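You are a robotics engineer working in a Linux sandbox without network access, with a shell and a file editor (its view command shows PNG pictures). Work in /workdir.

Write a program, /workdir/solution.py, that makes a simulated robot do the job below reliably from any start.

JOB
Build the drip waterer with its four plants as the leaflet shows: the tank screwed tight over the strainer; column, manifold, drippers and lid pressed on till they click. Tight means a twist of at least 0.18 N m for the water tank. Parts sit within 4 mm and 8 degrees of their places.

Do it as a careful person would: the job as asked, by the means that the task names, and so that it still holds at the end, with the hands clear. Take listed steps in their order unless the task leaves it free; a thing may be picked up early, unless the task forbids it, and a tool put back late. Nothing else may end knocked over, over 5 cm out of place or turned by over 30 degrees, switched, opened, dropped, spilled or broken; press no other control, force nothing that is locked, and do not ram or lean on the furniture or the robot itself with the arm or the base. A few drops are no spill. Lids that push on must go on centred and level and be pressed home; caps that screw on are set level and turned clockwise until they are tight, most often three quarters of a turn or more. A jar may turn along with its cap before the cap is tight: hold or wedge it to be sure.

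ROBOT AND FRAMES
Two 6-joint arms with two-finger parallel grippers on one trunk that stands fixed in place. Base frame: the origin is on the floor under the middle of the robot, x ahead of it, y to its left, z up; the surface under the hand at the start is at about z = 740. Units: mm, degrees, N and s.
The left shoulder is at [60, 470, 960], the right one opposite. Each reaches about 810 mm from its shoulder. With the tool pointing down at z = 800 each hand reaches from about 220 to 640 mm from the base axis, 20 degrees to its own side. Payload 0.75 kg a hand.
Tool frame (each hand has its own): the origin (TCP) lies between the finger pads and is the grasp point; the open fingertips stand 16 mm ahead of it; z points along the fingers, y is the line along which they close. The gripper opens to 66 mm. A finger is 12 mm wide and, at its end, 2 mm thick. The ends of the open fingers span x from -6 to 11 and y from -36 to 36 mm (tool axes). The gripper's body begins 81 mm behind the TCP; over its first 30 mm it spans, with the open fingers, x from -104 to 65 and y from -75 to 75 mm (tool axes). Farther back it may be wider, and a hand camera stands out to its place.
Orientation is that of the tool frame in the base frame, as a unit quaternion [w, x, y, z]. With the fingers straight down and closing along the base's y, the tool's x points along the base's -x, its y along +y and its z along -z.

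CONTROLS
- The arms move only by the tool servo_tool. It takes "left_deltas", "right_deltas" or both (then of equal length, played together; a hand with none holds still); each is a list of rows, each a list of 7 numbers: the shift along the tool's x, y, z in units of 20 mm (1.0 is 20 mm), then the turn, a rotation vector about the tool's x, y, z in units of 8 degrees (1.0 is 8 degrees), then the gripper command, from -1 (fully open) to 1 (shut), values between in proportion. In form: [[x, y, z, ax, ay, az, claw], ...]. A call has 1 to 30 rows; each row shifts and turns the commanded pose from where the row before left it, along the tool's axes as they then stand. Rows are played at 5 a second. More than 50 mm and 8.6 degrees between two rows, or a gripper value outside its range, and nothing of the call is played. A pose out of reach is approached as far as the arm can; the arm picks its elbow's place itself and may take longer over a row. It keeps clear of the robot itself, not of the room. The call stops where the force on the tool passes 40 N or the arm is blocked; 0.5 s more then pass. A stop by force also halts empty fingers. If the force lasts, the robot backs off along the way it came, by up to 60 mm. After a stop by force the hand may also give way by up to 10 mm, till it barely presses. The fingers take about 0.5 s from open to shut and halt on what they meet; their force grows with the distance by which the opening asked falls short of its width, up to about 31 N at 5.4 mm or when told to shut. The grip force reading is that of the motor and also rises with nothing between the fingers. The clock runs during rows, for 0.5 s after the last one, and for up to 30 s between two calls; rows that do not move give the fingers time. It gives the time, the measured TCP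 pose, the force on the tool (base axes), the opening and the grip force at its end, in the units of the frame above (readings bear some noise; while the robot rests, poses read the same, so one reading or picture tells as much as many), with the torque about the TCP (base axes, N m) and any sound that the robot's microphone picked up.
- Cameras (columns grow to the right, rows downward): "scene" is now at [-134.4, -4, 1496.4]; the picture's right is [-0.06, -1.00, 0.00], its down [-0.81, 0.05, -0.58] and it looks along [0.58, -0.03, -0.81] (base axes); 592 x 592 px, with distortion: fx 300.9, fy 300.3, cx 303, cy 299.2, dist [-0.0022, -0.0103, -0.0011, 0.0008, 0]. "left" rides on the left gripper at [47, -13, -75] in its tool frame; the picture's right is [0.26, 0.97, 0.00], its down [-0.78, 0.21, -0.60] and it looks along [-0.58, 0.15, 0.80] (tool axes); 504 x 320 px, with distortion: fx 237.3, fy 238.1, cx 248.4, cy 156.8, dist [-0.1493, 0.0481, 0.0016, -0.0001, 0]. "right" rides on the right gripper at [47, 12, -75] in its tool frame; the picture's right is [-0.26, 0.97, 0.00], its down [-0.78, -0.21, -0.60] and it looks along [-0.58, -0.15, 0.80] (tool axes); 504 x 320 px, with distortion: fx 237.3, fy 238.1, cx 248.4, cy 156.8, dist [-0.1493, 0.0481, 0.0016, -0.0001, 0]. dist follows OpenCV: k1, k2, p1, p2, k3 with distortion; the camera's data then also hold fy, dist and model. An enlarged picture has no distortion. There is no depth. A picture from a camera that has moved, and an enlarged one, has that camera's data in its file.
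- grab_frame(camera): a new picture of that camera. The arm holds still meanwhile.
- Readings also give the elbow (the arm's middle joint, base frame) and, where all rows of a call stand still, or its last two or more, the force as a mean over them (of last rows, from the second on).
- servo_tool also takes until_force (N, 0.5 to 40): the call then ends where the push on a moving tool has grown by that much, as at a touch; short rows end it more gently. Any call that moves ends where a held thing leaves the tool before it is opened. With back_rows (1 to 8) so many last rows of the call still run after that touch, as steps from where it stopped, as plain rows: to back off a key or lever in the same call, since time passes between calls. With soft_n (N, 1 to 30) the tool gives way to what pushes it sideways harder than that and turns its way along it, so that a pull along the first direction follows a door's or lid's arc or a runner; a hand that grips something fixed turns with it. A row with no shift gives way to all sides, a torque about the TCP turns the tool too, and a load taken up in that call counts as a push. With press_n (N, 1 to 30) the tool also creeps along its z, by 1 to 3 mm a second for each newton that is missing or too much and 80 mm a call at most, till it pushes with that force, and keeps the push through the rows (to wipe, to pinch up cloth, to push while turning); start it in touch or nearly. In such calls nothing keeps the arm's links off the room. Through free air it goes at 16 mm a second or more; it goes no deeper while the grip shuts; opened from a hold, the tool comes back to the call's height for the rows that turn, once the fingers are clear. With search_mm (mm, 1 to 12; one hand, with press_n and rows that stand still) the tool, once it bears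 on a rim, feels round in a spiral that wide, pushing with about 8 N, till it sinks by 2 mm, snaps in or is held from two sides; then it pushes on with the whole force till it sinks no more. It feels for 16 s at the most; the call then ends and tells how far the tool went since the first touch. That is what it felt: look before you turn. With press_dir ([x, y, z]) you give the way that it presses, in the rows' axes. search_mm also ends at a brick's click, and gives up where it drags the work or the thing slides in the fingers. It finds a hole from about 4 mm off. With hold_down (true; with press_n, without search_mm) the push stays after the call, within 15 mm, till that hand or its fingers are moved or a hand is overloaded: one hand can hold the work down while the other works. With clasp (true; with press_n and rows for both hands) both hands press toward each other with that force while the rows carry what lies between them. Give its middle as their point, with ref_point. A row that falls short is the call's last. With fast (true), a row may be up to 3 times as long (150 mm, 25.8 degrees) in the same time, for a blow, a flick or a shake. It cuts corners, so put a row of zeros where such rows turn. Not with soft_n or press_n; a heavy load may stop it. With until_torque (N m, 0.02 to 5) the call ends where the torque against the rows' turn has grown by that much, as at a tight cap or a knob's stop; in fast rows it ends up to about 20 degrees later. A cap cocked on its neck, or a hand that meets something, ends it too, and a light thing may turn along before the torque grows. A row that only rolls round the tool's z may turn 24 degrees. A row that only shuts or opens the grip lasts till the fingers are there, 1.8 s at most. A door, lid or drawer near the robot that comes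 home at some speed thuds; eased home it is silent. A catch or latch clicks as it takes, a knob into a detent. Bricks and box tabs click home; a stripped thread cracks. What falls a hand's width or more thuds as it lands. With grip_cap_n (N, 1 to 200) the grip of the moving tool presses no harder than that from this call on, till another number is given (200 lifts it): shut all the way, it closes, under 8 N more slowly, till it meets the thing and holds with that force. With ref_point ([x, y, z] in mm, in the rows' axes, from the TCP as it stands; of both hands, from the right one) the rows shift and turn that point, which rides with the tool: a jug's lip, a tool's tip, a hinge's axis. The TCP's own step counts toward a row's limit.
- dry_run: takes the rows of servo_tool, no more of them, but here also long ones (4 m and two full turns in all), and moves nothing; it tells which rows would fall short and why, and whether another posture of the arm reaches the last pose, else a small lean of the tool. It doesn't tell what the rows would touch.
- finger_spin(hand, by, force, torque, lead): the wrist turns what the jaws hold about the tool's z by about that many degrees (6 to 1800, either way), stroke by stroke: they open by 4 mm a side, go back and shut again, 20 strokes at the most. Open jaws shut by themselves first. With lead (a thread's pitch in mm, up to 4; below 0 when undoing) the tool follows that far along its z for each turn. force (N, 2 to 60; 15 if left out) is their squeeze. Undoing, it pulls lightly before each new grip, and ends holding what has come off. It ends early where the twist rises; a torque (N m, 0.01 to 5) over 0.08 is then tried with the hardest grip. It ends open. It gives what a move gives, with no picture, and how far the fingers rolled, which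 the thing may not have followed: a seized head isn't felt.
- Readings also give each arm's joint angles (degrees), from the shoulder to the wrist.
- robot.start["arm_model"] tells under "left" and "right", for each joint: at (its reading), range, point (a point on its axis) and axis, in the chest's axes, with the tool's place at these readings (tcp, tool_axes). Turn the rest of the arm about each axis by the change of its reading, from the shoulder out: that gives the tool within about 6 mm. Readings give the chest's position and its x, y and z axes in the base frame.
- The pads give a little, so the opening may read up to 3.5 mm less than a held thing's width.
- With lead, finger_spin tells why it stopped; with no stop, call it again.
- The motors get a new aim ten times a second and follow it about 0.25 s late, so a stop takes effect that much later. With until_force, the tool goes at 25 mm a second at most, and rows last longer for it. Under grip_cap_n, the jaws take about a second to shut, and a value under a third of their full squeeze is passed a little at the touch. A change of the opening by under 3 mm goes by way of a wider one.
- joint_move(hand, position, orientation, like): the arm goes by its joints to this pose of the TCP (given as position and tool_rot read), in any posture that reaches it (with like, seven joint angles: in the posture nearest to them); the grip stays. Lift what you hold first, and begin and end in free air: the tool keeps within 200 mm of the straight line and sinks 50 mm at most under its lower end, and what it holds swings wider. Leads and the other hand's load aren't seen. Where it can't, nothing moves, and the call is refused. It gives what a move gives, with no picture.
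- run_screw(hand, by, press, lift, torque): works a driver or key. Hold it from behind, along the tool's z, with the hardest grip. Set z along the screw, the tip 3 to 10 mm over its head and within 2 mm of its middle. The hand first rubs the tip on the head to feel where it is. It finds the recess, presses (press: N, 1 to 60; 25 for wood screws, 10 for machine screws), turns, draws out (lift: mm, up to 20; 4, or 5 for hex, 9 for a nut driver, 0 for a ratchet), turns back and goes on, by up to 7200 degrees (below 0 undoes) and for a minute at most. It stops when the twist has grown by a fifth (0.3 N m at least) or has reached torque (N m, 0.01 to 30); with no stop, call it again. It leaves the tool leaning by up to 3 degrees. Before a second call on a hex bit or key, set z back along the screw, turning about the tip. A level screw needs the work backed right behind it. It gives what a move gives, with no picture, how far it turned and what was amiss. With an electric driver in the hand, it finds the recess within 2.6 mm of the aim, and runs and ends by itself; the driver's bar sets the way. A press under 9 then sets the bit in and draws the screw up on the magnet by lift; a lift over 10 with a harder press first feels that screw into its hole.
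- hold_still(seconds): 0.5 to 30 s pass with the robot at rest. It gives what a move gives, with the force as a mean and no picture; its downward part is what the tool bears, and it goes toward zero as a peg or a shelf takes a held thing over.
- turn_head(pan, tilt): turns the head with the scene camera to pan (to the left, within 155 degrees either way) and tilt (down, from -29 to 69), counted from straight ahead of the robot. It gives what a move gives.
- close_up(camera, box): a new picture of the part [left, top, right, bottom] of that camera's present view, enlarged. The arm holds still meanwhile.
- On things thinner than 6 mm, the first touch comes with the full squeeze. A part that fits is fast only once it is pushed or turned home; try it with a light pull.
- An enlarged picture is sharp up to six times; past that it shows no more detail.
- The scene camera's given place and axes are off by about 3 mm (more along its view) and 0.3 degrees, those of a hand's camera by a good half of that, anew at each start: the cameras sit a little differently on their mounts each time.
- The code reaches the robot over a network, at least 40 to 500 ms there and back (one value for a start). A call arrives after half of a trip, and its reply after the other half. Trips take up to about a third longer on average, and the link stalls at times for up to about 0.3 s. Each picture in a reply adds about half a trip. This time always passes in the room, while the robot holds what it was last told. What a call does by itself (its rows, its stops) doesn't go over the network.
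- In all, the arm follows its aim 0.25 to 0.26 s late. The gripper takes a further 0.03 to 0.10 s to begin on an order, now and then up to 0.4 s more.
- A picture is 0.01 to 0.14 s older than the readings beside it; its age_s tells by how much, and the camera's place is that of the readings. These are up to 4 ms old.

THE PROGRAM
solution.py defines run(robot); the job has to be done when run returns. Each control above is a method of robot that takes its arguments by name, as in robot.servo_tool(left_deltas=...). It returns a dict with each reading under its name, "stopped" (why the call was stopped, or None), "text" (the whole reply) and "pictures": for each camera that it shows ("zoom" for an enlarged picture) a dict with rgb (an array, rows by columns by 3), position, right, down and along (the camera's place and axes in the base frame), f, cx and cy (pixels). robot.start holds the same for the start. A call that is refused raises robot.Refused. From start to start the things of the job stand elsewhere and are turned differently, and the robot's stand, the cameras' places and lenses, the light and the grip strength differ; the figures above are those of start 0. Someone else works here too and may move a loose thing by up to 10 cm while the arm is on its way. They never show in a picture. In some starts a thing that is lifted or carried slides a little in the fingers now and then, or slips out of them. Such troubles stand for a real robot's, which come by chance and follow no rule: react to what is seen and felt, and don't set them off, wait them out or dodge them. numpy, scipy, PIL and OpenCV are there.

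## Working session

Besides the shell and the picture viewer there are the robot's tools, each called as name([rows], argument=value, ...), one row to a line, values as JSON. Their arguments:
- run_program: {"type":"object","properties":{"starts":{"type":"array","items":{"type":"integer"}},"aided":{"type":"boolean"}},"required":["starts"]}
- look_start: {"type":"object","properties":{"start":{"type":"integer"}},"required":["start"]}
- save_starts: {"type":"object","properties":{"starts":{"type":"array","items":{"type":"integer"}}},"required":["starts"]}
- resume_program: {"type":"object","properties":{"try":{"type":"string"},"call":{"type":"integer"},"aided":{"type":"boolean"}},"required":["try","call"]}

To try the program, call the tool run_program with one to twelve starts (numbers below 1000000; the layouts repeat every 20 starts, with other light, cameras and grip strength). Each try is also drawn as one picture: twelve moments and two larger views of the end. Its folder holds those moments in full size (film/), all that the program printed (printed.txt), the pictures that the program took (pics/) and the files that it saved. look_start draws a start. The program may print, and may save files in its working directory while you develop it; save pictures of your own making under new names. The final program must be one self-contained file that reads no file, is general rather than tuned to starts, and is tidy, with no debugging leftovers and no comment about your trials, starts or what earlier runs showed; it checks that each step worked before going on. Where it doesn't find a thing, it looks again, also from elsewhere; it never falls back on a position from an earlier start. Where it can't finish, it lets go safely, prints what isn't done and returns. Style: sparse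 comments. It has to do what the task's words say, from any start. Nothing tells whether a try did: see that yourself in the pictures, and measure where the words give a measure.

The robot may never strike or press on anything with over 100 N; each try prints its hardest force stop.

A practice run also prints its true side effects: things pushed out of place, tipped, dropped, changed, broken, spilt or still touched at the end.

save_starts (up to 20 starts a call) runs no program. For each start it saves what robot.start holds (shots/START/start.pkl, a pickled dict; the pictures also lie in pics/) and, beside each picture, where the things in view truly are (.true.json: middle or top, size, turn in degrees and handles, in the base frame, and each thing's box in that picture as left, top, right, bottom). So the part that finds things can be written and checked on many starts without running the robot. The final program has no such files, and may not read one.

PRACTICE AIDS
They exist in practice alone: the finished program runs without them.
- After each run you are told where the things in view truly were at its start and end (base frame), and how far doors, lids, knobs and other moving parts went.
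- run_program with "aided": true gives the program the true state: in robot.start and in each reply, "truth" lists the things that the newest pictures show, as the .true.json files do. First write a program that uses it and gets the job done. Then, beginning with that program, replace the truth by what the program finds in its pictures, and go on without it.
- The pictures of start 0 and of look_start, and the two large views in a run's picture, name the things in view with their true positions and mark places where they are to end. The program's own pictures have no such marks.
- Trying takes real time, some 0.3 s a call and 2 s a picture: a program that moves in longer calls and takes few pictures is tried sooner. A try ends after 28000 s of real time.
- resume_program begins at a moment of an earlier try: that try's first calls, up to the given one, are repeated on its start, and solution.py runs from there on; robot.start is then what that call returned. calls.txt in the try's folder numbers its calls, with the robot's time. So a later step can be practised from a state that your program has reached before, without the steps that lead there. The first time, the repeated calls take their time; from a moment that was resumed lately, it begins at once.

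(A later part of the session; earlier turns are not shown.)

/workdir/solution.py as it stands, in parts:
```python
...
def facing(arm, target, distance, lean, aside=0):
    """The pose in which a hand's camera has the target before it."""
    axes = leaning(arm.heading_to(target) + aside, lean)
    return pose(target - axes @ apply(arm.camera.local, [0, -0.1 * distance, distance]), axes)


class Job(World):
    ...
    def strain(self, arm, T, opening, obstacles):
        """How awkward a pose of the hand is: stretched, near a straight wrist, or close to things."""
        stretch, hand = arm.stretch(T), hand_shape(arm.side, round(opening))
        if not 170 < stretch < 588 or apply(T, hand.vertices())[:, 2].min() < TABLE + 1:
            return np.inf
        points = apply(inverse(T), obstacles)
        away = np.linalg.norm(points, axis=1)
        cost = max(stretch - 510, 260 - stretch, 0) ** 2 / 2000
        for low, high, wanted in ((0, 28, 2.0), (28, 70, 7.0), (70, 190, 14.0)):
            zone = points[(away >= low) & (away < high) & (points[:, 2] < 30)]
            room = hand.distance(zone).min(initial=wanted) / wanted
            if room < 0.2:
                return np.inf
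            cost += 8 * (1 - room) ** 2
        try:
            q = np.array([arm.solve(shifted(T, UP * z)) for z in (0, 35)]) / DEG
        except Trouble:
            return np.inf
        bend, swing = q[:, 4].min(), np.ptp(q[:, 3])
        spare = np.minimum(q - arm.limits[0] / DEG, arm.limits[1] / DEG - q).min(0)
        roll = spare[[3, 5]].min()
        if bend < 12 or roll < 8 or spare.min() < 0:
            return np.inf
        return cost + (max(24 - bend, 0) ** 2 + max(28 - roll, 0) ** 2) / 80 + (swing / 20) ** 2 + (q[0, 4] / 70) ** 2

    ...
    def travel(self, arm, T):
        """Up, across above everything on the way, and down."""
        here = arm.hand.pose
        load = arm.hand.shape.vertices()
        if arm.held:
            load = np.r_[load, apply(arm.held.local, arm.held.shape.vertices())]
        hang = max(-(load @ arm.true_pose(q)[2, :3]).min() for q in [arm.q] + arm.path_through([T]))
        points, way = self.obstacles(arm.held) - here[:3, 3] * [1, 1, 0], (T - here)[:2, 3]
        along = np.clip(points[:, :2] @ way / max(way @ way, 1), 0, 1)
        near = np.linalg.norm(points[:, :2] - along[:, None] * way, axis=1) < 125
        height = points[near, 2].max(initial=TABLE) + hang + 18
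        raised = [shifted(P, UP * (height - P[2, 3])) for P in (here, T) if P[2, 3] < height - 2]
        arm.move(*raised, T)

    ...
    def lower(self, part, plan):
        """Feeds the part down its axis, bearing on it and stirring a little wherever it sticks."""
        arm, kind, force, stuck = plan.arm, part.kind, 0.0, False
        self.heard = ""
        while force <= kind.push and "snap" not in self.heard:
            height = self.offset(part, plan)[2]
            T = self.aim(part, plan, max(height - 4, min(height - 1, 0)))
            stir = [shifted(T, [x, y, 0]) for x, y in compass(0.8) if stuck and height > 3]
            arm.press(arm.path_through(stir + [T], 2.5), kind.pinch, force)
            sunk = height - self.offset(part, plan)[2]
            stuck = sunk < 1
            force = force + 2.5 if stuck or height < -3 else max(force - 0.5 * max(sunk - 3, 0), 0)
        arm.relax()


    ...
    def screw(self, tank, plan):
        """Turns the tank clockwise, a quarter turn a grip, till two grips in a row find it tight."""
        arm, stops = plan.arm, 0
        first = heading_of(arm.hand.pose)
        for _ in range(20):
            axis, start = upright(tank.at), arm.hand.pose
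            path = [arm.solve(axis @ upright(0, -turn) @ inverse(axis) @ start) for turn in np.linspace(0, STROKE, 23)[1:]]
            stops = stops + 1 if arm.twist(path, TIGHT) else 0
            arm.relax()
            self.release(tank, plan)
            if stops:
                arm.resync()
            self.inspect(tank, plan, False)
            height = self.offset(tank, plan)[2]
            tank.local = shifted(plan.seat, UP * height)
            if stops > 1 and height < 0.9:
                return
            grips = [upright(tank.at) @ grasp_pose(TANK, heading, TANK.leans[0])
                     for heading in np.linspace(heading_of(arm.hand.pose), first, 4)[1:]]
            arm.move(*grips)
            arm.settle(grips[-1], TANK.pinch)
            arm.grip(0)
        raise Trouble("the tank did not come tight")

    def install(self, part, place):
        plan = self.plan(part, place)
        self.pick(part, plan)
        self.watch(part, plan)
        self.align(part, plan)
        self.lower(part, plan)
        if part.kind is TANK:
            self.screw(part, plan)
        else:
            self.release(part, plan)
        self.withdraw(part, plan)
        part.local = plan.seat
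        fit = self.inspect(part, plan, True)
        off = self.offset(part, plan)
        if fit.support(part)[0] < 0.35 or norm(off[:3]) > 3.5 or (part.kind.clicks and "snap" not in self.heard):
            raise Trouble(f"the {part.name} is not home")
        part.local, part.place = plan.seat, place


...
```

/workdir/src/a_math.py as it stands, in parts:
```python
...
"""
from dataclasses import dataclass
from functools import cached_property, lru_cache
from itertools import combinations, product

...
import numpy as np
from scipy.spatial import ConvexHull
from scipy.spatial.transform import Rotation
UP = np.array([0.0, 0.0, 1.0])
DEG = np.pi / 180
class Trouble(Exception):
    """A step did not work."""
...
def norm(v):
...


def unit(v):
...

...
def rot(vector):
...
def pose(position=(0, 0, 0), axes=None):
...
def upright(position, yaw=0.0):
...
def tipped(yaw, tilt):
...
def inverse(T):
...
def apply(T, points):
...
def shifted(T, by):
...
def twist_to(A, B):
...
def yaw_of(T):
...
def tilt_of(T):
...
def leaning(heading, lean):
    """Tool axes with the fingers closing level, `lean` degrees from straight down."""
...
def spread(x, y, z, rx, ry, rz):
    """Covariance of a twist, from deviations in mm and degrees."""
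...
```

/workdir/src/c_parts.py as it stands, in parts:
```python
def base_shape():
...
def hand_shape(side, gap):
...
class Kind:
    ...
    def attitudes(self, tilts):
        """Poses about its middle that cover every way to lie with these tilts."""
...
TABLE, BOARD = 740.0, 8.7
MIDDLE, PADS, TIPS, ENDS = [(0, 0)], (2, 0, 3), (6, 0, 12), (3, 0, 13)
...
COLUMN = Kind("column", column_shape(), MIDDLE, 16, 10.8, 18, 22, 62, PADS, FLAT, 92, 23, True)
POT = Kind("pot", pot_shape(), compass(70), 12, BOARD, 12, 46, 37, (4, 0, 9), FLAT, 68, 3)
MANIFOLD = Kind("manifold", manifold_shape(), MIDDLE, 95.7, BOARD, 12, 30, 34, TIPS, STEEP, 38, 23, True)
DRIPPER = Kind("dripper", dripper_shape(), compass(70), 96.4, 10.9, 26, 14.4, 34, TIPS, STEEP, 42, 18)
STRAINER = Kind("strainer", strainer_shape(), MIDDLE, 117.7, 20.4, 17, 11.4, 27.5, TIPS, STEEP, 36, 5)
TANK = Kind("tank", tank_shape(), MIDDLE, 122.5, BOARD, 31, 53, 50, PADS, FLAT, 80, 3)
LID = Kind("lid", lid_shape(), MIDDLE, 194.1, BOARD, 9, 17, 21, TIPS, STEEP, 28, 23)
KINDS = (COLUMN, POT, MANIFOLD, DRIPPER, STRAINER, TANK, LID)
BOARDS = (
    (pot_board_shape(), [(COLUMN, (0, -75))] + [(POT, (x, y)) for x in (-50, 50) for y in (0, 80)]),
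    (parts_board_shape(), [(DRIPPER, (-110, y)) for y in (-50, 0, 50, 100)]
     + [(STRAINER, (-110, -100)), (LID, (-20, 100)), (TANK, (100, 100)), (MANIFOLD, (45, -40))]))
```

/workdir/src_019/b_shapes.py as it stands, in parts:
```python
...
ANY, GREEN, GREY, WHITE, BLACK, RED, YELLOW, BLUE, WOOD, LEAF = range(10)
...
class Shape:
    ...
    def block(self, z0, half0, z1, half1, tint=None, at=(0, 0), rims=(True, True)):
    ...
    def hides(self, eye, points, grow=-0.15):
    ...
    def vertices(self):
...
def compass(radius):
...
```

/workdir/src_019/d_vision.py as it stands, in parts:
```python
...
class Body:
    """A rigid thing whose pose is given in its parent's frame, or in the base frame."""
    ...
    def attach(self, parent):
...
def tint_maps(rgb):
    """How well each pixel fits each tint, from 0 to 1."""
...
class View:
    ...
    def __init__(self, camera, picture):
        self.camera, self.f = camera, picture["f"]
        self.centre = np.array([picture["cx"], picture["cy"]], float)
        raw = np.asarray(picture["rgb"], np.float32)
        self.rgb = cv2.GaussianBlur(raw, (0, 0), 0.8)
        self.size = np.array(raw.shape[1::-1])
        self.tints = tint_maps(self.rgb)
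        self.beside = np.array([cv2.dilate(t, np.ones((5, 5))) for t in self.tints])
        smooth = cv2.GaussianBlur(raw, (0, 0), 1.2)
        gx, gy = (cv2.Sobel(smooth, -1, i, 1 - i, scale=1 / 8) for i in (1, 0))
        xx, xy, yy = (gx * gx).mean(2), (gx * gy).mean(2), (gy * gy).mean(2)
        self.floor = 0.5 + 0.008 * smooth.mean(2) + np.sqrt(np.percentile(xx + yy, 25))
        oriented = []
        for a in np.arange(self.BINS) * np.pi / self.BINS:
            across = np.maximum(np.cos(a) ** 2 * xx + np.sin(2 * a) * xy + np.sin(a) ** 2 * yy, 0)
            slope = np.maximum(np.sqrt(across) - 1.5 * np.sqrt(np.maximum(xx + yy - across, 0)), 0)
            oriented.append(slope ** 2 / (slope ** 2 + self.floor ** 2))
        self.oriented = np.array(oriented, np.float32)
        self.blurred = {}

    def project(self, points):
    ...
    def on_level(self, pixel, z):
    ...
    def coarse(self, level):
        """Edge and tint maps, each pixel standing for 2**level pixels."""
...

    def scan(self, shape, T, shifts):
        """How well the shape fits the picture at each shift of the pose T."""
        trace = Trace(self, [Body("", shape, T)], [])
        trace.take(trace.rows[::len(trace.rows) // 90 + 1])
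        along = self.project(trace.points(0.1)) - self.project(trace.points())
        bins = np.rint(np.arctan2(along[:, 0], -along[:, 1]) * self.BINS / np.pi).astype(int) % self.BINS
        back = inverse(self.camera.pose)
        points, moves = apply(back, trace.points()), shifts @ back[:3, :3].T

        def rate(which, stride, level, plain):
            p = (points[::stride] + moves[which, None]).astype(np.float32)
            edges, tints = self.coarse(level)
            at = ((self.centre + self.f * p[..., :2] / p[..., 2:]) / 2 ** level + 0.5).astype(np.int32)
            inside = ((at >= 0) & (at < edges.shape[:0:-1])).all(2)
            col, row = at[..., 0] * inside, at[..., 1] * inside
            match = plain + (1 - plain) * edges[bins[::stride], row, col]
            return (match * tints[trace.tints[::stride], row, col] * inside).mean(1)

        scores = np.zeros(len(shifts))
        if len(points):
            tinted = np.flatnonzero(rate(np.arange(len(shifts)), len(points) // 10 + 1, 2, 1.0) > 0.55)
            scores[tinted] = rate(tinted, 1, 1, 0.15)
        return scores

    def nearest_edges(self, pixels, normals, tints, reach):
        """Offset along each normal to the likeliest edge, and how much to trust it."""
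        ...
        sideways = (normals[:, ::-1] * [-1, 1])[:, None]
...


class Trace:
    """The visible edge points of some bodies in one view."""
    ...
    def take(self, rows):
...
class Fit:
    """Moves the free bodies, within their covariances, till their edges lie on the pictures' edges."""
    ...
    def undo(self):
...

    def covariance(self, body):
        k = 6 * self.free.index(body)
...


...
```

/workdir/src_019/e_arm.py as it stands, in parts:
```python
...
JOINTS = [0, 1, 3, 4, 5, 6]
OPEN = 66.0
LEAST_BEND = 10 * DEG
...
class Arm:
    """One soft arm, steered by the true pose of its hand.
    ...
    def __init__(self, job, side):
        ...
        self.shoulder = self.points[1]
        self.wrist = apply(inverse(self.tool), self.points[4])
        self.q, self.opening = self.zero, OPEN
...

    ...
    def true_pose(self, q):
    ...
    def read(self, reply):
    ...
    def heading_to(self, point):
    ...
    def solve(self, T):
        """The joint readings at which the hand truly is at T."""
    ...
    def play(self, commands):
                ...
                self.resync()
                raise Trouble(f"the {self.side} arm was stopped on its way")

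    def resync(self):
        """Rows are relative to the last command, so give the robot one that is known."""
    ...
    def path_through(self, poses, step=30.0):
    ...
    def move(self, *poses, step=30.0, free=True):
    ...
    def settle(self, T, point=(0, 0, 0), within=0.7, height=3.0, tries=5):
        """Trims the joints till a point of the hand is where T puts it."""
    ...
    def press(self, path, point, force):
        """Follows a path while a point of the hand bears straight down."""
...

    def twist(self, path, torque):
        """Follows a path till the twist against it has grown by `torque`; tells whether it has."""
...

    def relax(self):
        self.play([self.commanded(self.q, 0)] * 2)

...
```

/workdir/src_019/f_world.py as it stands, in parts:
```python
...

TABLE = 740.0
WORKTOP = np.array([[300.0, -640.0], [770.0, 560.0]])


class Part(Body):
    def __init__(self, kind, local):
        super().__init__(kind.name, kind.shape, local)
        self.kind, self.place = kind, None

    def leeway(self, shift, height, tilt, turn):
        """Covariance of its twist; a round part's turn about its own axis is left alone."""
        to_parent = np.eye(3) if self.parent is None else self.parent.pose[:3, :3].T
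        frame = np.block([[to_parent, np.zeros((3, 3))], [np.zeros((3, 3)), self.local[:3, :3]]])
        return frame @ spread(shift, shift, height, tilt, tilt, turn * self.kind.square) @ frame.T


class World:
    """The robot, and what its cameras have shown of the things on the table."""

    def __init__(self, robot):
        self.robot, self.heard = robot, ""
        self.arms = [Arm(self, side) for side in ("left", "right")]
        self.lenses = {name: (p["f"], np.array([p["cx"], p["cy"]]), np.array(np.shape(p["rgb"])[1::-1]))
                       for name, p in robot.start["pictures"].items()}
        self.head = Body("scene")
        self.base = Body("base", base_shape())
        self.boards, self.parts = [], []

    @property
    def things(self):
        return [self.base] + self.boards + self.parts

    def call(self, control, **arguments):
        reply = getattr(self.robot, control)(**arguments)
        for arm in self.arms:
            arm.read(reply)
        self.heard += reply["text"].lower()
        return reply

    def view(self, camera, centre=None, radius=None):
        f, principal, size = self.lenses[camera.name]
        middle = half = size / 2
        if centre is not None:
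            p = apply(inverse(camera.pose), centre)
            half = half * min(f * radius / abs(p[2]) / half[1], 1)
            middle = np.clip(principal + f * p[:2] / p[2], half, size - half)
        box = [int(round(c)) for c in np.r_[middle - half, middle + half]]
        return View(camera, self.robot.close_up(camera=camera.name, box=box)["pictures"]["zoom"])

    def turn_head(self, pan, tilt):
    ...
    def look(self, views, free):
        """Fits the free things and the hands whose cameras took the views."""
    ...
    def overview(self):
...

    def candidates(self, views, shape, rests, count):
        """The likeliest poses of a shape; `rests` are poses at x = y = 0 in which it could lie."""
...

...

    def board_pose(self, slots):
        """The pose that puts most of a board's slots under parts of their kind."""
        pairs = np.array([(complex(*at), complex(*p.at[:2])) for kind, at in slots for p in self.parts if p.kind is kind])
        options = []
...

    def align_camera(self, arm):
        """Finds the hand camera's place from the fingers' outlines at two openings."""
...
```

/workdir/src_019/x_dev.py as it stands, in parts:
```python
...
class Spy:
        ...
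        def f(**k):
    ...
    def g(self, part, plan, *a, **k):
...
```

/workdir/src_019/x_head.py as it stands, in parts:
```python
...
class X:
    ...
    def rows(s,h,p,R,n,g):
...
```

```bash
cd /workdir && cat > sub.py <<'E'
def sub(path, old, new, count=1):
    s=open(path).read(); assert old in s, (path, old); open(path,'w').write(s.replace(old,new,count))
def between(path, a, b, new):
    s=open(path).read(); i=s.index(a); j=s.index(b,i) if b else len(s); open(path,'w').write(s[:i]+new+s[j:])
E
python - <<'E'
from sub import *
V='src/d_vision.py'
between(V,'    def scan(self, shape, T, shifts):','    def nearest_edges','''    def blank(self, part):
        """Takes a known part's colours out of the picture, so that no other is mistaken for it."""
        mask = np.zeros(self.size[::-1], np.uint8)
        for *_, vertices in part.shape.solids:
            points = apply(part.pose, vertices)
            if apply(inverse(self.camera.pose), points)[:, 2].min() > 20:
                cv2.fillConvexPoly(mask, cv2.convexHull(self.project(points).astype(np.int32)), 1)
        for tint in ({int(edge[0, 6]) for edge in part.shape.edges} | {GREY, WHITE}) - {ANY}:
            self.beside[tint] *= 1 - cv2.dilate(mask, np.ones((7, 7)))
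        self.blurred = {}

    def scan(self, shape, T, shifts):
        """How well the shape fits the picture at each shift of the pose T."""
        trace = Trace(self, [Body("", shape, T)], [])
        trace.take(trace.rows[::len(trace.rows) // 90 + 1])
        along = self.project(trace.points(0.1)) - self.project(trace.points())
        bins = np.rint(np.arctan2(along[:, 0], -along[:, 1]) * self.BINS / np.pi).astype(int) % self.BINS
        back = inverse(self.camera.pose)
        points, moves = apply(back, trace.points()), shifts @ back[:3, :3].T

        def rate(moves, some, level, plain):
            p = (points[some] + moves[:, None]).astype(np.float32)
            edges, tints = self.coarse(level)
            at = ((self.centre + self.f * p[..., :2] / p[..., 2:].clip(1)) / 2 ** level + 0.5).astype(np.int32)
            inside = ((at >= 0) & (at < edges.shape[:0:-1])).all(2)
            col, row = at[..., 0] * inside, at[..., 1] * inside
            match = plain + (1 - plain) * edges[bins[some], row, col]
            return (match * tints[trace.tints[some], row, col] * inside).mean(1)

        scores, tinted = np.zeros(len(shifts)), np.flatnonzero(trace.tints != ANY)
        if len(tinted):
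            likely = rate(moves, tinted[::len(tinted) // 10 + 1], 2, 1.0) > 0.4
            scores[likely] = rate(moves[likely], slice(None), 1, 0.15)
        return scores

''')
sub(V,'''        self.tints = tint_maps(self.rgb)
        self.beside = np.array([cv2.dilate(t, np.ones((5, 5))) for t in self.tints])''','''        self.beside = np.array([cv2.dilate(t, np.ones((5, 5))) for t in tint_maps(self.rgb)])''')
sub(V,'''    def covariance(self, body):''','''    def misses(self, body):
        """Whether the views should show the body, and do not."""
        share, count = self.support(body)
        return count > 20 and share < 0.32

    def covariance(self, body):''')
A='src/e_arm.py'
between(A,'    def twist(self, path, torque):','    def relax','')
sub(A,'''                raise Trouble(f"the {self.side} arm was stopped on its way")
''','''                raise Trouble(f"the {self.side} arm was stopped: {reply['stopped'] or 'out of reach'}")
            if self.held and self.gap < EMPTY:
                raise Trouble(f"the {self.held.name} slipped out")
''')
sub(A,'OPEN = 66.0','OPEN, EMPTY = 66.0, 2.0')
W='src/f_world.py'
between(W,'TABLE = 740.0','    def view(self','''WORKTOP = np.array([[300.0, -640.0], [770.0, 560.0]])


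class Part(Body):
    def __init__(self, kind, local=None):
        super().__init__(kind.name, kind.shape, local)
        self.kind, self.grip = kind, None
        self.lost, self.astray, self.home = local is None, False, False

    def leeway(self, shift, height, tilt, turn):
        """Covariance of its twist about its grip; a round part's turn about its own axis is left alone."""
        to_parent = np.eye(3) if self.parent is None else self.parent.pose[:3, :3].T
        axes = self.local[:3, :3]
        frame = np.block([[to_parent, np.cross(self.kind.grip * axes[:, 2], axes.T).T], [np.zeros((3, 3)), axes]])
        return frame @ spread(shift, shift, height, tilt, tilt, turn * self.kind.square) @ frame.T

    def has_entered(self, seat):
        T = inverse(seat.pose) @ self.pose
        return norm(T[:2, 3]) < 4.5 and -12 < T[2, 3] < self.kind.depth - 3 and tilt_of(T) < 10


class World:
    """The robot, and what its cameras have shown of the things on the table."""

    def __init__(self, robot):
        self.robot, self.heard = robot, ""
        self.arms = [Arm(self, side) for side in ("left", "right")]
        self.lenses = {name: (p["f"], np.array([p["cx"], p["cy"]]), np.array(np.shape(p["rgb"])[1::-1]))
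                       for name, p in robot.start["pictures"].items()}
        self.head = Body("scene")
        self.base = Body("base", base_shape())
        self.crown = Body("crown", parent=self.base)  # all that the column carries
        self.boards, self.parts = [], []

    @property
    def things(self):
        return [self.base] + self.boards + [part for part in self.parts if not part.lost]

    @property
    def loose(self):
        return [part for part in self.parts if not (part.lost or part.home or part.grip)]

    def call(self, control, **arguments):
        reply = getattr(self.robot, control)(**arguments)
        for arm in self.arms:
            arm.read(reply)
        self.heard += "".join(line for line in reply["text"].lower().splitlines() if "heard" in line)
        return reply

''')
sub(W,'''            p = apply(inverse(camera.pose), centre)
            half = half * min(f * radius / abs(p[2]) / half[1], 1)
            middle = np.clip(principal + f * p[:2] / p[2], half, size - half)''','''            p = apply(inverse(camera.pose), centre)
            scale = f / max(p[2], 1)
            half = half * min(scale * radius / half[1], 1)
            middle = np.clip(principal + scale * p[:2], half, size - half)''')
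between(W,'    def candidates(','    def board_pose','''    def candidates(self, views, shape, rests, count, apart=12):
        """The likeliest poses of a shape; `rests` are poses at x = y = 0 in which it could lie."""
        found = []
        for view in views:
            middle = view.on_level(view.size / 2, TABLE) * [1, 1, 0]
            spots = middle + np.mgrid[-250:300:2.5, -240:240:2.5, 0:1].reshape(3, -1).T
            spots = spots[((spots[:, :2] > WORKTOP[0]) & (spots[:, :2] < WORKTOP[1])).all(1)]
            scores = np.array([view.scan(shape, shifted(rest, middle), spots - middle) for rest in rests])
            for _ in range(count if scores.size else 0):
                rest, spot = np.unravel_index(scores.argmax(), scores.shape)
                found.append((scores[rest, spot], spots[spot], rests[rest], view))
                scores[:, np.linalg.norm(spots - spots[spot], axis=1) < apart] = 0
        kept = []
        for score, spot, rest, view in sorted(found, key=lambda f: -f[0]):
            if score > 0.25 and all(norm(spot - other) > apart for other, *_ in kept):
                kept.append((spot, rest, view))
        return [(shifted(rest, spot), view) for spot, rest, view in kept[:count]]

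    def detect(self, views, shape, height, count, square, yaw=0):
        """Poses of up to `count` things of this shape that stand on the table or a board."""
        reach = np.linalg.norm(shape.vertices()[:, :2], axis=1).max()
        yaws = yaw + np.arange(-45, 45, 6 if reach > 40 else 18) if square else [0]
        found = []
        for T, view in self.candidates(views, shape, [upright(UP * (TABLE + height), a) for a in yaws], count + 2):
            body = Body("", shape, T)
            fit = Fit([(view, [body])], {body: spread(2, 2, 0, 0, 0, 5 * square)}, search=square)
            found.append((fit.support()[0], body.pose))
        kept = []
        for support, T in sorted(found, key=lambda f: -f[0]):
            if support > 0.3 and all(norm(T[:3, 3] - other[:3, 3]) > 1.8 * reach for other in kept):
                kept.append(T)
        return kept[:count]

    def survey(self):
        """Finds the base, the parts and their boards, and levels the head camera by them."""
        for pan, tilt in ((0, 47), (8, 53), (-6, 42)):
            self.turn_head(pan, tilt)
            views = self.overview()
            bases = self.detect(views, self.base.shape, 0, 1, True)
            self.parts = []
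            for kind in KINDS:
                poses = self.detect(views, kind.shape, kind.stored, len(kind.places), kind.square)
                self.parts += [Part(kind, T) for T, _ in zip_longest(poses, kind.places)]
            if bases and self.loose == self.parts:
                break
        if not bases:
            raise Trouble("the base was not found")
        self.base.local = bases[0]
        self.boards = [Body("board", shape, self.board_pose(slots)) for shape, slots in BOARDS]
        free = {part: part.leeway(3, 0, 0, 3) for part in self.loose}
        free.update({body: spread(3, 3, 0, 0, 0, 1.5) for body in self.boards + [self.base]})
        self.fit(views, {**free, self.head: spread(0, 0, 4, 0.4, 0.4, 0)}, search=False)

    def resurvey(self):
        """Finds the base and the boards anew, and notes which parts are gone from their spots."""
        views = self.overview()
        for body in [self.base] + self.boards:
            fit = self.fit(views, {body: spread(4, 4, 0, 0, 0, 2)}, [body])
            if fit.misses(body):
                fit.undo()
                for T in self.detect(views, body.shape, 0, 1, True, yaw_of(body.pose)):
                    body.local = T
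        for part in self.loose:
            self.confirm(views, part)
        return views

    def confirm(self, views, part):
        fit = self.fit(views, {part: part.leeway(2.5, 0, 0, 2)}, [part])
        fit.undo()
        part.lost = fit.misses(part)
        return not part.lost

''')
sub(W,'for p in self.parts if p.kind is kind])','for p in self.loose if p.kind is kind])')
sub('src/a_math.py','combinations, product','chain, combinations, product, zip_longest')
E
cat > src/g_job.py <<'E'
# ---------------------------------------------------------------- planning

@dataclass
class Grip:
    pose: np.ndarray     # the hand in the part's frame
    pinch: tuple
    width: float
    cost: float

    @property
    def opening(self):
        return min(self.width + 14, OPEN)

    def turned(self, heading):
        return replace(self, pose=upright(0, heading) @ self.pose)


def grip_on(kind, lean, roll, pinch):
    """The fingers on a part's sides or, rolled a quarter turn, on its ends."""
    axes = leaning(0, lean) @ rot(UP * roll * DEG)
    height, width, cost = (kind.top / 2, kind.top, 4) if roll % 180 else (kind.grip, kind.width, 0)
    return Grip(pose(UP * height - axes @ pinch, axes), pinch, width, cost)


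def odd_grips(kind, leans, rolls):
    grips = [grip_on(kind, *way) for way in product(leans, rolls, (kind.pinch, ENDS))]
    return [grip for grip in grips if hand_shape("left", round(grip.width + 3))
            .distance(apply(inverse(grip.pose), kind.shape.cloud)).min() > 0]


@dataclass
class Plan:
    cost: float
    part: Part
    arm: Arm
    grip: Grip
    seat: Body

    @property
    def offset(self):
        return twist_to(self.seat.pose, self.part.pose)

    def aim(self, height):
        """The hand's pose that holds the part this far over its seat."""
        return shifted(self.seat.pose, UP * height) @ inverse(self.part.local)


def facing(arm, target, distance, lean, aside=0):
    """The pose in which a hand's camera has the target before it."""
    axes = leaning(arm.heading_to(target) + aside, lean)
    return pose(target - axes @ apply(arm.camera.local, [0, -0.1 * distance, distance]), axes)


class Workplace(World):
    """Ways for the hands among the things, and the search for lost parts."""

    def other(self, arm):
        return self.arms[arm is self.arms[0]]

    def obstacles(self, without=None):
        return np.concatenate([apply(b.pose, b.shape.cloud) for b in self.things if b is not without])

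    def strain(self, arm, T, opening, obstacles):
        """How awkward a pose of the hand is: stretched, near a straight wrist, or close to things."""
        stretch, hand = arm.stretch(T), hand_shape(arm.side, round(opening))
        if not 170 < stretch < 588 or apply(T, hand.vertices())[:, 2].min() < TABLE:
            return np.inf
        points = apply(inverse(T), obstacles)
        points = points[(abs(points[:, 0]) < 120) & (abs(points[:, 1]) < 90)]
        cost = max(stretch - 510, 260 - stretch, 0) ** 2 / 2000
        for front, back, least, wanted in ((20, 0, -0.5, 2), (0, -20, 0.5, 4), (-20, -60, 1.5, 7), (-60, -240, 3, 14)):
            room = hand.distance(points[(points[:, 2] < front) & (points[:, 2] >= back)]).min(initial=wanted)
            if room < least:
                return np.inf
            cost += 4 * ((wanted - room) / (wanted - least)) ** 2
        try:
            q = np.array([arm.solve(shifted(T, UP * z)) for z in (0, 35, max(940 - T[2, 3], 50))]) / DEG
        except Trouble:
            return np.inf
        bend, swing = q[:2, 4].min(), np.ptp(q[:2, 3])
        spare = np.minimum(q - arm.limits[0] / DEG, arm.limits[1] / DEG - q).min(0)
        roll = spare[[3, 5]].min()
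        if bend < 12 or roll < 8 or spare.min() < 0 or np.ptp(q[:, 5]) > 170:
            return np.inf
        return cost + (max(24 - bend, 0) ** 2 + max(28 - roll, 0) ** 2) / 80 + (swing / 20) ** 2 + (q[0, 4] / 70) ** 2

    def plans(self, part, start, seats, grips):
        """Ways to take a part from `start` to one of the seats, the easiest first."""
        kind, obstacles, found = part.kind, self.obstacles(part), []

        def strains(arm, grip, T):
            costs = [(h, self.strain(arm, T @ grip.turned(h).pose, grip.opening, obstacles))
                     for h in range(0, 360, 90 if kind is COLUMN else 10)]
            return [(h, cost) for h, cost in costs if cost < np.inf]

        held = [(arm, replace(part.grip, pose=inverse(part.local))) for arm in self.arms if arm.held is part]
        for arm, grip in held or product(self.arms, grips):
            picks = [(0, 0)] if held else strains(arm, grip, start)
            for seat in seats if picks else []:
                period = 360 if part.has_entered(seat) else 90 if kind.square else 10
                ways = [(grip.cost + pick + put, a, b - a) for (a, pick), (b, put)
                        in product(picks, strains(arm, grip, seat.pose)) if (b - a) % period == 0]
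                if ways:
                    cost, heading, turn = min(ways)
                    found.append(Plan(cost, part, arm, grip.turned(heading), Body("seat", None, upright(0, turn), seat)))
        return sorted(found, key=lambda plan: plan.cost)

    def direct_plan(self, part, start, seat):
        kind = part.kind
        found = self.plans(part, start, [seat], [grip_on(kind, lean, 0, kind.pinch) for lean in kind.leans])
        if not found or found[0].cost > 7:
            found += self.plans(part, start, [seat], odd_grips(kind, range(30, 91, 10), (0, 180)))
        return min(found, key=lambda plan: plan.cost, default=None)

    def spare_seats(self, part):
        """Poses in which a part can be put down on a free spot of each board, or in front of the base."""
        kind, points = part.kind, self.obstacles(part)
        grid = np.mgrid[-70:71:10, -90:91:10, 0:1].reshape(3, -1).T
        areas = [apply(board.pose, grid + UP * BOARD) for board in self.boards] + [self.base.at + [[-155, 0, 0]]]
        rests = [upright(0)] * kind.stands
        if kind not in (MANIFOLD, LID):
            rests += [tipped(yaw, 90) @ upright(-UP * kind.top / 2) for yaw in range(0, 360, 90)]
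        for spots in areas:
            room = KDTree(points[points[:, 2] > spots[0, 2] + 2, :2]).query(spots[:, :2])[0]
            reach = np.min([np.linalg.norm((spots - arm.shoulder)[:, :2], axis=1) for arm in self.arms], axis=0)
            best = np.argmax(room.clip(0, 95) - abs(reach - 420) / 4)
            for rest in rests:
                corners = apply(rest, kind.shape.vertices())
                if room[best] > np.linalg.norm(corners[:, :2], axis=1).max() + 8:
                    yield Body("spare", None, shifted(rest, spots[best] - UP * corners[:, 2].min()))

    def aside_plans(self, part):
        """For each spare seat, the easiest way to put the part there."""
        grips = odd_grips(part.kind, range(0, 181, 15), (0, 180))
        if part.kind in (DRIPPER, STRAINER):
            grips += odd_grips(part.kind, [90], (90, 270))
        best = {}
        for plan in self.plans(part, part.pose, list(self.spare_seats(part)), grips):
            best.setdefault(plan.seat.parent, plan)
        return list(best.values())

    def travel(self, arm, T):
        """Up, across above everything on the way, and down."""
        here = arm.hand.pose
        load = arm.hand.shape.vertices()
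        if arm.held:
            load = np.r_[load, apply(arm.held.local, arm.held.shape.vertices())]
        hang = max(-(load @ arm.true_pose(q)[2, :3]).min() for q in [arm.q] + arm.path_through([T]))
        points, way = self.obstacles(arm.held) - here[:3, 3] * [1, 1, 0], (T - here)[:2, 3]
        along = np.clip(points[:, :2] @ way / max(way @ way, 1), 0, 1)
        near = np.linalg.norm(points[:, :2] - along[:, None] * way, axis=1) < 125
        unseen = max([TABLE] + [TABLE + 15 + part.kind.top for part in self.parts if part.lost])
        height = points[near, 2].max(initial=unseen) + hang + 18
        raised = [shifted(P, UP * (height - P[2, 3])) for P in (here, T) if P[2, 3] < height - 2]
        arm.move(*raised, T)

    def park(self, arm):
        if norm(arm.hand.at - arm.parked[:3, 3]) > 25:
            self.travel(arm, arm.parked)

    def peer(self, target, unlike=(0, 0, 0)):
        """A hand camera's view of the target, if possible across the direction `unlike`."""
        obstacles, options = self.obstacles(), []
        for arm, distance, lean, aside in product(self.arms, (210, 270, 350), (-15, 0, 20, 35), (-40, 0, 40)):
            T = facing(arm, target, distance, lean, aside)
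            alike = unit(target - apply(T, arm.camera.local[:3, 3])) @ unlike
            eye = apply(T, arm.camera.local[:3, 3])
            hidden = any(b.shape.hides(apply(inverse(b.pose), eye), apply(inverse(b.pose), [target]))[0] for b in self.things)
            cost = self.strain(arm, T, OPEN, obstacles) + distance / 40 + lean / 20 + 30 * max(alike - 0.8, 0) + 6 * hidden
            options.append((cost, arm, T))
        _, arm, T = min(options, key=lambda o: o[0])
        self.park(self.other(arm))
        arm.opening = OPEN
        self.travel(arm, T)
        view = self.view(arm.camera, target, 120)
        self.look([view], {})
        view.camera = Body(arm.side, None, arm.camera.pose)
        return view

    def seek(self, part, overview):
        """Looks for a lost part, however it lies: from the head, then from the hands."""
        kind, last = part.kind, np.r_[part.at[:2].clip(*WORKTOP), TABLE]
        rests = [shifted(T, UP * (TABLE + BOARD - apply(T, kind.shape.vertices())[:, 2].min()))
                 for T in kind.attitudes([0] if kind in (MANIFOLD, LID) else [0, 90])]
        targets = [last] + [self.base.at + [40, y, 0] for y in (80, -80)] + [board.at for board in self.boards]
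        for views in chain([overview], ([self.peer(target + 30 * UP)] for target in targets)):
            for view, known in product(views, self.things[3:]):
                view.blank(known)
            for T, view in self.candidates(views, kind.shape, rests, 2, 30):
                if self.examine(part, apply(T, UP * kind.top / 2), view):
                    part.lost, part.astray = False, True
                    return

    def examine(self, part, spot, first):
        """Takes a second view of what a first one shows at a spot, and tells whether the part fits both."""
        kind, ray = part.kind, unit(spot - first.camera.at)
        line = spot + np.outer(TABLE + np.arange(240, 3, 2.5 * ray[2]) - spot[2], ray / ray[2])
        room = np.min([line[:, 2] - TABLE] + [b.shape.distance(apply(inverse(b.pose), line)) for b in self.things], axis=0)
        target = line[room > 3][-1]
        second = self.peer(target, ray)
        for known in self.things[3:]:
            second.blank(known)
        across = np.mgrid[-15:16:2.5, -15:16:2.5].reshape(2, -1).T @ np.linalg.svd([ray])[2][1:]
        shifts = (line[room < kind.top / 2 + 10, None] + across).reshape(-1, 3) - target
        guesses = []
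        for T in kind.attitudes(range(0, 31 if kind is MANIFOLD else 181, 15)):
            scores = sum(np.sqrt(view.scan(kind.shape, shifted(T, target), shifts)) for view in (first, second))
            guesses.append((scores.max(), shifted(T, target + shifts[scores.argmax()])))
        fits, part.parent = [], None
        for _, part.local in sorted(guesses, key=lambda g: -g[0])[:6]:
            fits.append((self.fit([first, second], {part: part.leeway(2.5, 2.5, 7, 7)}, [part]), part.local))
        fit, part.local = max(fits, key=lambda f: f[0].score)
        return all(share > 0.35 and count > 12 for share, count in (fit.support(view=v) for v in (first, second)))


E
cat > src/h_job.py <<'E'
# --------------------------------------------------------------------- job

TRIES = 7
STROKE = np.linspace(30, -30, 9)  # the hand's headings in one turn of the tank
TIGHT = 0.3                       # N m over the free thread's twist


class Job(Workplace):

    @property
    def clicked(self):
        return self.heard.count("snap") > self.heard.count("pop")

    def prepare(self):
        for arm in self.arms:
            arm.move(arm.parked, free=False)
            arm.resync()
        self.survey()
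        for arm, board in zip(self.arms, self.boards):
            self.travel(arm, facing(arm, self.base.at, 290, 20))
            self.align_camera(arm)
            for target, distance, lean, aside in ((self.base.at, 290, 20, 0), (board.at, 270, 0, 0),
                                                  (self.base.at + 60 * UP, 170, 30, 30)):
                self.travel(arm, facing(arm, target, distance, lean, aside))
                self.look([self.view(arm.camera)], {})
            self.park(arm)

    def watch(self, plan):
        """Points the other hand's camera at the part's seat, from as near as is safe."""
        arm, goal = self.other(plan.arm), plan.seat.pose @ plan.grip.pose
        worker = np.concatenate([apply(T, plan.arm.hand.shape.cloud) + UP * z
                                 for T in (plan.arm.hand.pose, goal) for z in (-40, 0, 40, 80, 120)])
        arm.opening = OPEN
        for distance in range(250, 420, 20):
            T = facing(arm, apply(plan.seat.pose, UP * plan.part.kind.top / 2), distance, 33)
            if hand_shape(arm.side, OPEN).distance(apply(inverse(T), worker)).min() > 40:
                if norm(T[:3, 3] - arm.hand.at) > 20:
                    self.travel(arm, T)
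                return
        self.park(arm)

    def way_in(self, plan):
        """The hand's pose at the grasp, and the shift from there that frees the fingers of the part."""
        part = plan.part
        T = part.pose @ plan.grip.pose
        out = unit(UP - T[2, 1] * T[:3, 1])
        return T, out * (((apply(part.pose, part.shape.vertices()) - apply(T, plan.grip.pinch)) @ out).max() + 24)

    def approach(self, plan):
        """Brings the open hand to where its camera sees the part well."""
        arm, obstacles = plan.arm, self.obstacles()
        if plan.part.astray:
            self.park(self.other(arm))
        arm.opening = plan.grip.opening
        T, out = self.way_in(plan)
        for back in (55, 30, 0):
            hover = shifted(T, out + 10 * UP - back * T[:3, 2] * [1, 1, 0])
            if self.strain(arm, hover, arm.opening, obstacles) < 6:
                break
        self.travel(arm, hover)

    def grasp(self, plan):
        arm, part, pinch = plan.arm, plan.part, plan.grip.pinch
        doubt = np.array([3, 1.5, 4, 4] if part.astray else [3, 0.5, 0.3, 2])
        views = [self.view(arm.camera), self.view(self.head, part.at + UP * 30, 130)]
        part.lost = self.look(views, {part: part.leeway(*doubt)}).misses(part)
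        near = [p for p in self.loose if p is not part and not p.astray and norm(p.at - part.at) < 170]
        if part.lost or not all([self.confirm(views, p) for p in near]):
            raise Trouble(f"the {part.name} or a part beside it is not where it was")
        T, out = self.way_in(plan)
        arm.move(shifted(T, out), shifted(T, 6 * unit(out)), step=12)
        arm.move(T, step=3)
        part.lost = self.look([self.view(arm.camera)], {part: part.leeway(*doubt / 2)}).misses(part)
        if part.lost:
            raise Trouble(f"the {part.name} is not between the fingers")
        arm.settle(part.pose @ plan.grip.pose, pinch, 1.0, 1.2 if pinch in (TIPS, ENDS) else 2.5)
        self.close(plan)

    def close(self, plan):
        arm, part = plan.arm, plan.part
        arm.grip(0)
        if not -4.5 < arm.gap - plan.grip.width < 2.5:
            arm.grip(plan.grip.opening)
            part.lost = True
            raise Trouble(f"the fingers missed the {part.name}")
        arm.held, part.grip = part, plan.grip
        part.parent, part.local = arm.hand, inverse(plan.grip.pose)

    def lift(self, arm):
        arm.move(shifted(arm.hand.pose, UP * 30), step=3, free=False)

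    def release(self, arm, seat):
        part, opening = arm.held, arm.held.grip.opening
        arm.relax()
        arm.held = part.grip = None
        part.attach(seat)
        arm.grip(opening)

    def withdraw(self, arm, kind):
        arm.move(shifted(arm.hand.pose, UP * (kind.top - kind.grip + 24)), step=8)

    def inspect(self, plan, leeway, wide=False):
        """Measures the part against its seat with both hands' cameras."""
        part, arm = plan.part, plan.arm
        centre = apply(plan.seat.pose, UP * part.kind.top / 2)
        views = [self.view(arm.camera), self.view(self.other(arm).camera, centre, 85)]
        if wide:
            views.append(self.view(self.head, self.base.at + 40 * UP, 130))
        free = {part: part.leeway(*leeway), self.base: spread(1.5, 1.5, 0, 0, 0, 1)}
        if any(p.home and p.kind is MANIFOLD for p in self.parts):
            free[self.crown] = spread(0.3, 0.3, 0, 0, 0, 0.8)
        fit = self.look(views, free)
        if fit.misses(self.base):
            raise Trouble("the base is not where it was")
        return not fit.misses(part)

    def align(self, plan):
        arm, part, clear = plan.arm, plan.part, plan.part.kind.depth + 4
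        turn = 0.15 if part.kind is COLUMN else 3  # flat fingers square the column up
        self.travel(arm, plan.aim(clear + 14))
        for attempt in range(5):
            if not (self.inspect(plan, (2, 4, 3, turn), not attempt) or self.inspect(plan, (4, 8, 10, turn), True)):
                raise Trouble(f"the {part.name} is not seen in the fingers")
            if attempt and norm(plan.offset[:2]) < 1.5 and norm(plan.offset[3:]) < 1.5 * DEG:
                break
            arm.move(plan.aim(clear), step=4)
            arm.settle(plan.aim(clear), part.local[:3, 3])
        arm.settle(plan.aim(plan.offset[2]), part.local[:3, 3])

    def lower(self, plan):
        """Feeds the part down its axis, bearing on it and stirring a little wherever it sticks."""
        arm, kind, force, stuck = plan.arm, plan.part.kind, 0.0, False
        while force <= (kind.push if plan.offset[2] < kind.depth - 3 else 5) and not self.clicked:
            height = plan.offset[2]
            T = plan.aim(max(height - 4, min(height - 1, 0)))
            stir = [shifted(T, [x, y, 0]) for x, y in compass(0.8) if stuck and height > 3]
            arm.press(arm.path_through(stir + [T], 2.5), plan.grip.pinch, force)
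            sunk = height - plan.offset[2]
            stuck = sunk < 1
            force = force + 2.5 if stuck or height < -3 else max(force - 0.5 * max(sunk - 3, 0), 0)
        if not (self.clicked or plan.offset[2] < kind.depth - 3):
            arm.relax()
            raise Trouble(f"the {kind.name} did not go in")

    def check(self, plan, height=0.0, wide=False):
        """Finds a part that should rest in its seat at about this height, and tells how high it is."""
        part = plan.part
        part.parent, part.local = plan.seat, upright(UP * height)
        part.lost = not self.inspect(plan, (2, 2, 3, 3), wide)
        if part.lost or norm(plan.offset[:2]) > 3 or norm(plan.offset[3:]) > 6 * DEG:
            raise Trouble(f"the {part.name} does not sit straight")
        return plan.offset[2]

    def screw(self, plan, height):
        """Turns the tank clockwise, grip by grip, till its twist stands well above that of the free thread."""
        arm, tank, free = plan.arm, plan.part, []
        grip = grip_on(TANK, 45, 0, TANK.pinch).turned(arm.heading_to(tank.at) - yaw_of(plan.seat.pose))
        plan = replace(plan, grip=grip.turned(STROKE[0]))
        tank.local = upright(UP * height)
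        T, out = self.way_in(plan)
        self.travel(arm, shifted(T, out))
        arm.move(T, step=8)
        height = self.check(plan, height)
        for stroke in range(30):
            tank.local = upright(UP * height)
            arm.move(*[tank.pose @ grip.turned(heading).pose for heading in STROKE[4 if stroke else 0::-4]])
            arm.settle(tank.pose @ plan.grip.pose, TANK.pinch)
            axis = upright(tank.at)
            self.close(plan)
            path = [arm.solve(axis @ upright(0, heading - STROKE[0]) @ inverse(axis) @ arm.hand.pose)
                    for heading in np.linspace(STROKE[0], STROKE[-1], 17)[1:]]
            if height > 3.2:
                arm.press(path, TANK.pinch, 3 if height > 8 else 0)
            tight = height <= 3.2 and self.feel_round(arm, path, free)
            self.release(arm, plan.seat)
            height = self.check(plan, max(height - 0.5, 0))
            if tight and height < 1.6:
                return self.withdraw(arm, TANK)
            if height > 14 - stroke / 2:
                break
        raise Trouble("the tank did not come tight")

    def feel_round(self, arm, path, free):
        """Turns step by step; `free` collects the twists of the strokes that met no resistance."""
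        usual, twists = np.median(free or [np.full(len(path) // 2, 0.15)], axis=0), []
        for k in range(len(usual)):
            arm.press(path[2 * k:2 * k + 2], TANK.pinch, 0)
            twists.append(arm.torque[2])
            excess = twists - usual[:k + 1]
            if excess[-1] > TIGHT or (k > 1 and excess[-3:].min() > 0.75 * TIGHT):
                return True
        free.append(twists)
        return False

    def set_aside(self, plan):
        """Puts a part down on a spare seat."""
        arm, part = plan.arm, plan.part
        self.park(self.other(arm))
        if not part.grip:
            self.approach(plan)
            self.grasp(plan)
            self.lift(arm)
        self.travel(arm, plan.aim(20))
        self.look([self.view(arm.camera)], {part: part.leeway(2, 4, 3, 3)})
        arm.move(plan.aim(1), step=3, free=False)
        self.release(arm, None)
        part.local, part.astray = plan.seat.pose, True
        self.withdraw(arm, part.kind)

    def make_plan(self, part, seat):
        """A way to the seat; a part that lies awkwardly is first put down elsewhere."""
        plan = self.direct_plan(part, part.pose, seat)
        if (not plan or plan.cost > 12) and not part.has_entered(seat):
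            for aside in self.aside_plans(part):
                onward = self.direct_plan(Part(part.kind), aside.seat.pose, seat)
                if onward and (not plan or max(aside.cost, onward.cost) + 4 < plan.cost):
                    self.set_aside(aside)
                    plan = self.direct_plan(part, part.pose, seat)
                    break
        if not plan:
            part.lost = not part.grip
            raise Trouble(f"no hand can take the {part.name} to its place")
        return plan

    def install(self, part, seat):
        entered = part.has_entered(seat)
        if entered:
            part.parent, part.local = seat, upright(apply(inverse(seat.pose), part.at))
        plan = self.make_plan(part, seat)
        if not part.grip:
            self.approach(plan)
        self.watch(plan)
        if not part.grip:
            self.grasp(plan)
        if not entered:
            self.lift(plan.arm)
            self.align(plan)
        self.lower(plan)
        self.release(plan.arm, plan.seat)
        self.withdraw(plan.arm, part.kind)
        if part.kind is TANK:
            self.screw(plan, self.check(plan, np.clip(plan.offset[2], 0, 9)))
        if self.check(plan, wide=True) > 2.8 or (part.kind.clicks and not self.clicked):
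            raise Trouble(f"the {part.name} is not home")
        part.local, part.home = np.eye(4), True

    def regroup(self, seat, attempt):
        """After trouble: sees to what a hand holds, takes the hands out of the way and finds everything anew."""
        for arm in self.arms:
            part = arm.held
            if part and arm.gap < EMPTY:
                part.attach(None)
                arm.held, part.grip, part.lost = None, None, True
            elif part and (self.clicked or part.has_entered(seat)):
                self.release(arm, seat)
                self.withdraw(arm, part.kind)
            elif part and attempt % 3 == 0:
                for plan in self.aside_plans(part)[:1]:
                    self.set_aside(plan)
        for arm in self.arms:
            if not arm.held:
                self.park(arm)
                arm.resync()
        views = self.resurvey()
        for part in self.parts:
            if part.lost and not any(arm.held for arm in self.arms):
                self.seek(part, views)

    def fill(self, kind, place):
        seat = Body("seat", None, upright([*place, kind.seat]), self.base if kind in (COLUMN, POT) else self.crown)
        part = min((p for p in self.parts if p.kind is kind and not p.home),
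                   key=lambda p: (p.lost, min(norm(p.at - arm.shoulder) for arm in self.arms)))
        self.heard = ""
        for attempt in range(TRIES):
            try:
                if attempt:
                    self.regroup(seat, attempt)
                if part.lost:
                    raise Trouble(f"the {kind.name} was not found")
                return self.install(part, seat)
            except (Trouble, self.robot.Refused) as trouble:
                print(f"{kind.name}: {trouble}")
        self.regroup(seat, 0)
        raise Trouble(f"the {kind.name} could not be fitted")

    def places(self, kind):
        """Those far from the hand that will bring the parts come first."""
        shoulder = self.arms[kind not in (COLUMN, POT)].shoulder
        return sorted(kind.places, key=lambda place: -norm(apply(self.base.pose, [*place, 0]) - shoulder))

    def build(self):
        self.prepare()
        for kind in KINDS:
            for place in self.places(kind):
                self.fill(kind, place)
        for arm in self.arms:
            self.park(arm)


def run(robot):
    job = Job(robot)
    try:
        job.build()
    except (Trouble, robot.Refused) as trouble:
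        left = [part.name for part in job.parts if not part.home] or ["everything"]
        print(f"Stopped: {trouble}. Not fitted: {', '.join(left)}.")
E
mv src/g_job.py src/g_plan.py
python - <<'E'
from sub import *
sub('src/a_math.py','import dataclass','import dataclass, replace')
sub('src/a_math.py','import ConvexHull','import ConvexHull, KDTree')
sub('src/e_arm.py','''        self.wrist = apply(''','''        self.parked = pose([340, self.shoulder[1], 1010], leaning(0, 0))
        self.wrist = apply(''')
E
```

```text
(no output)
```

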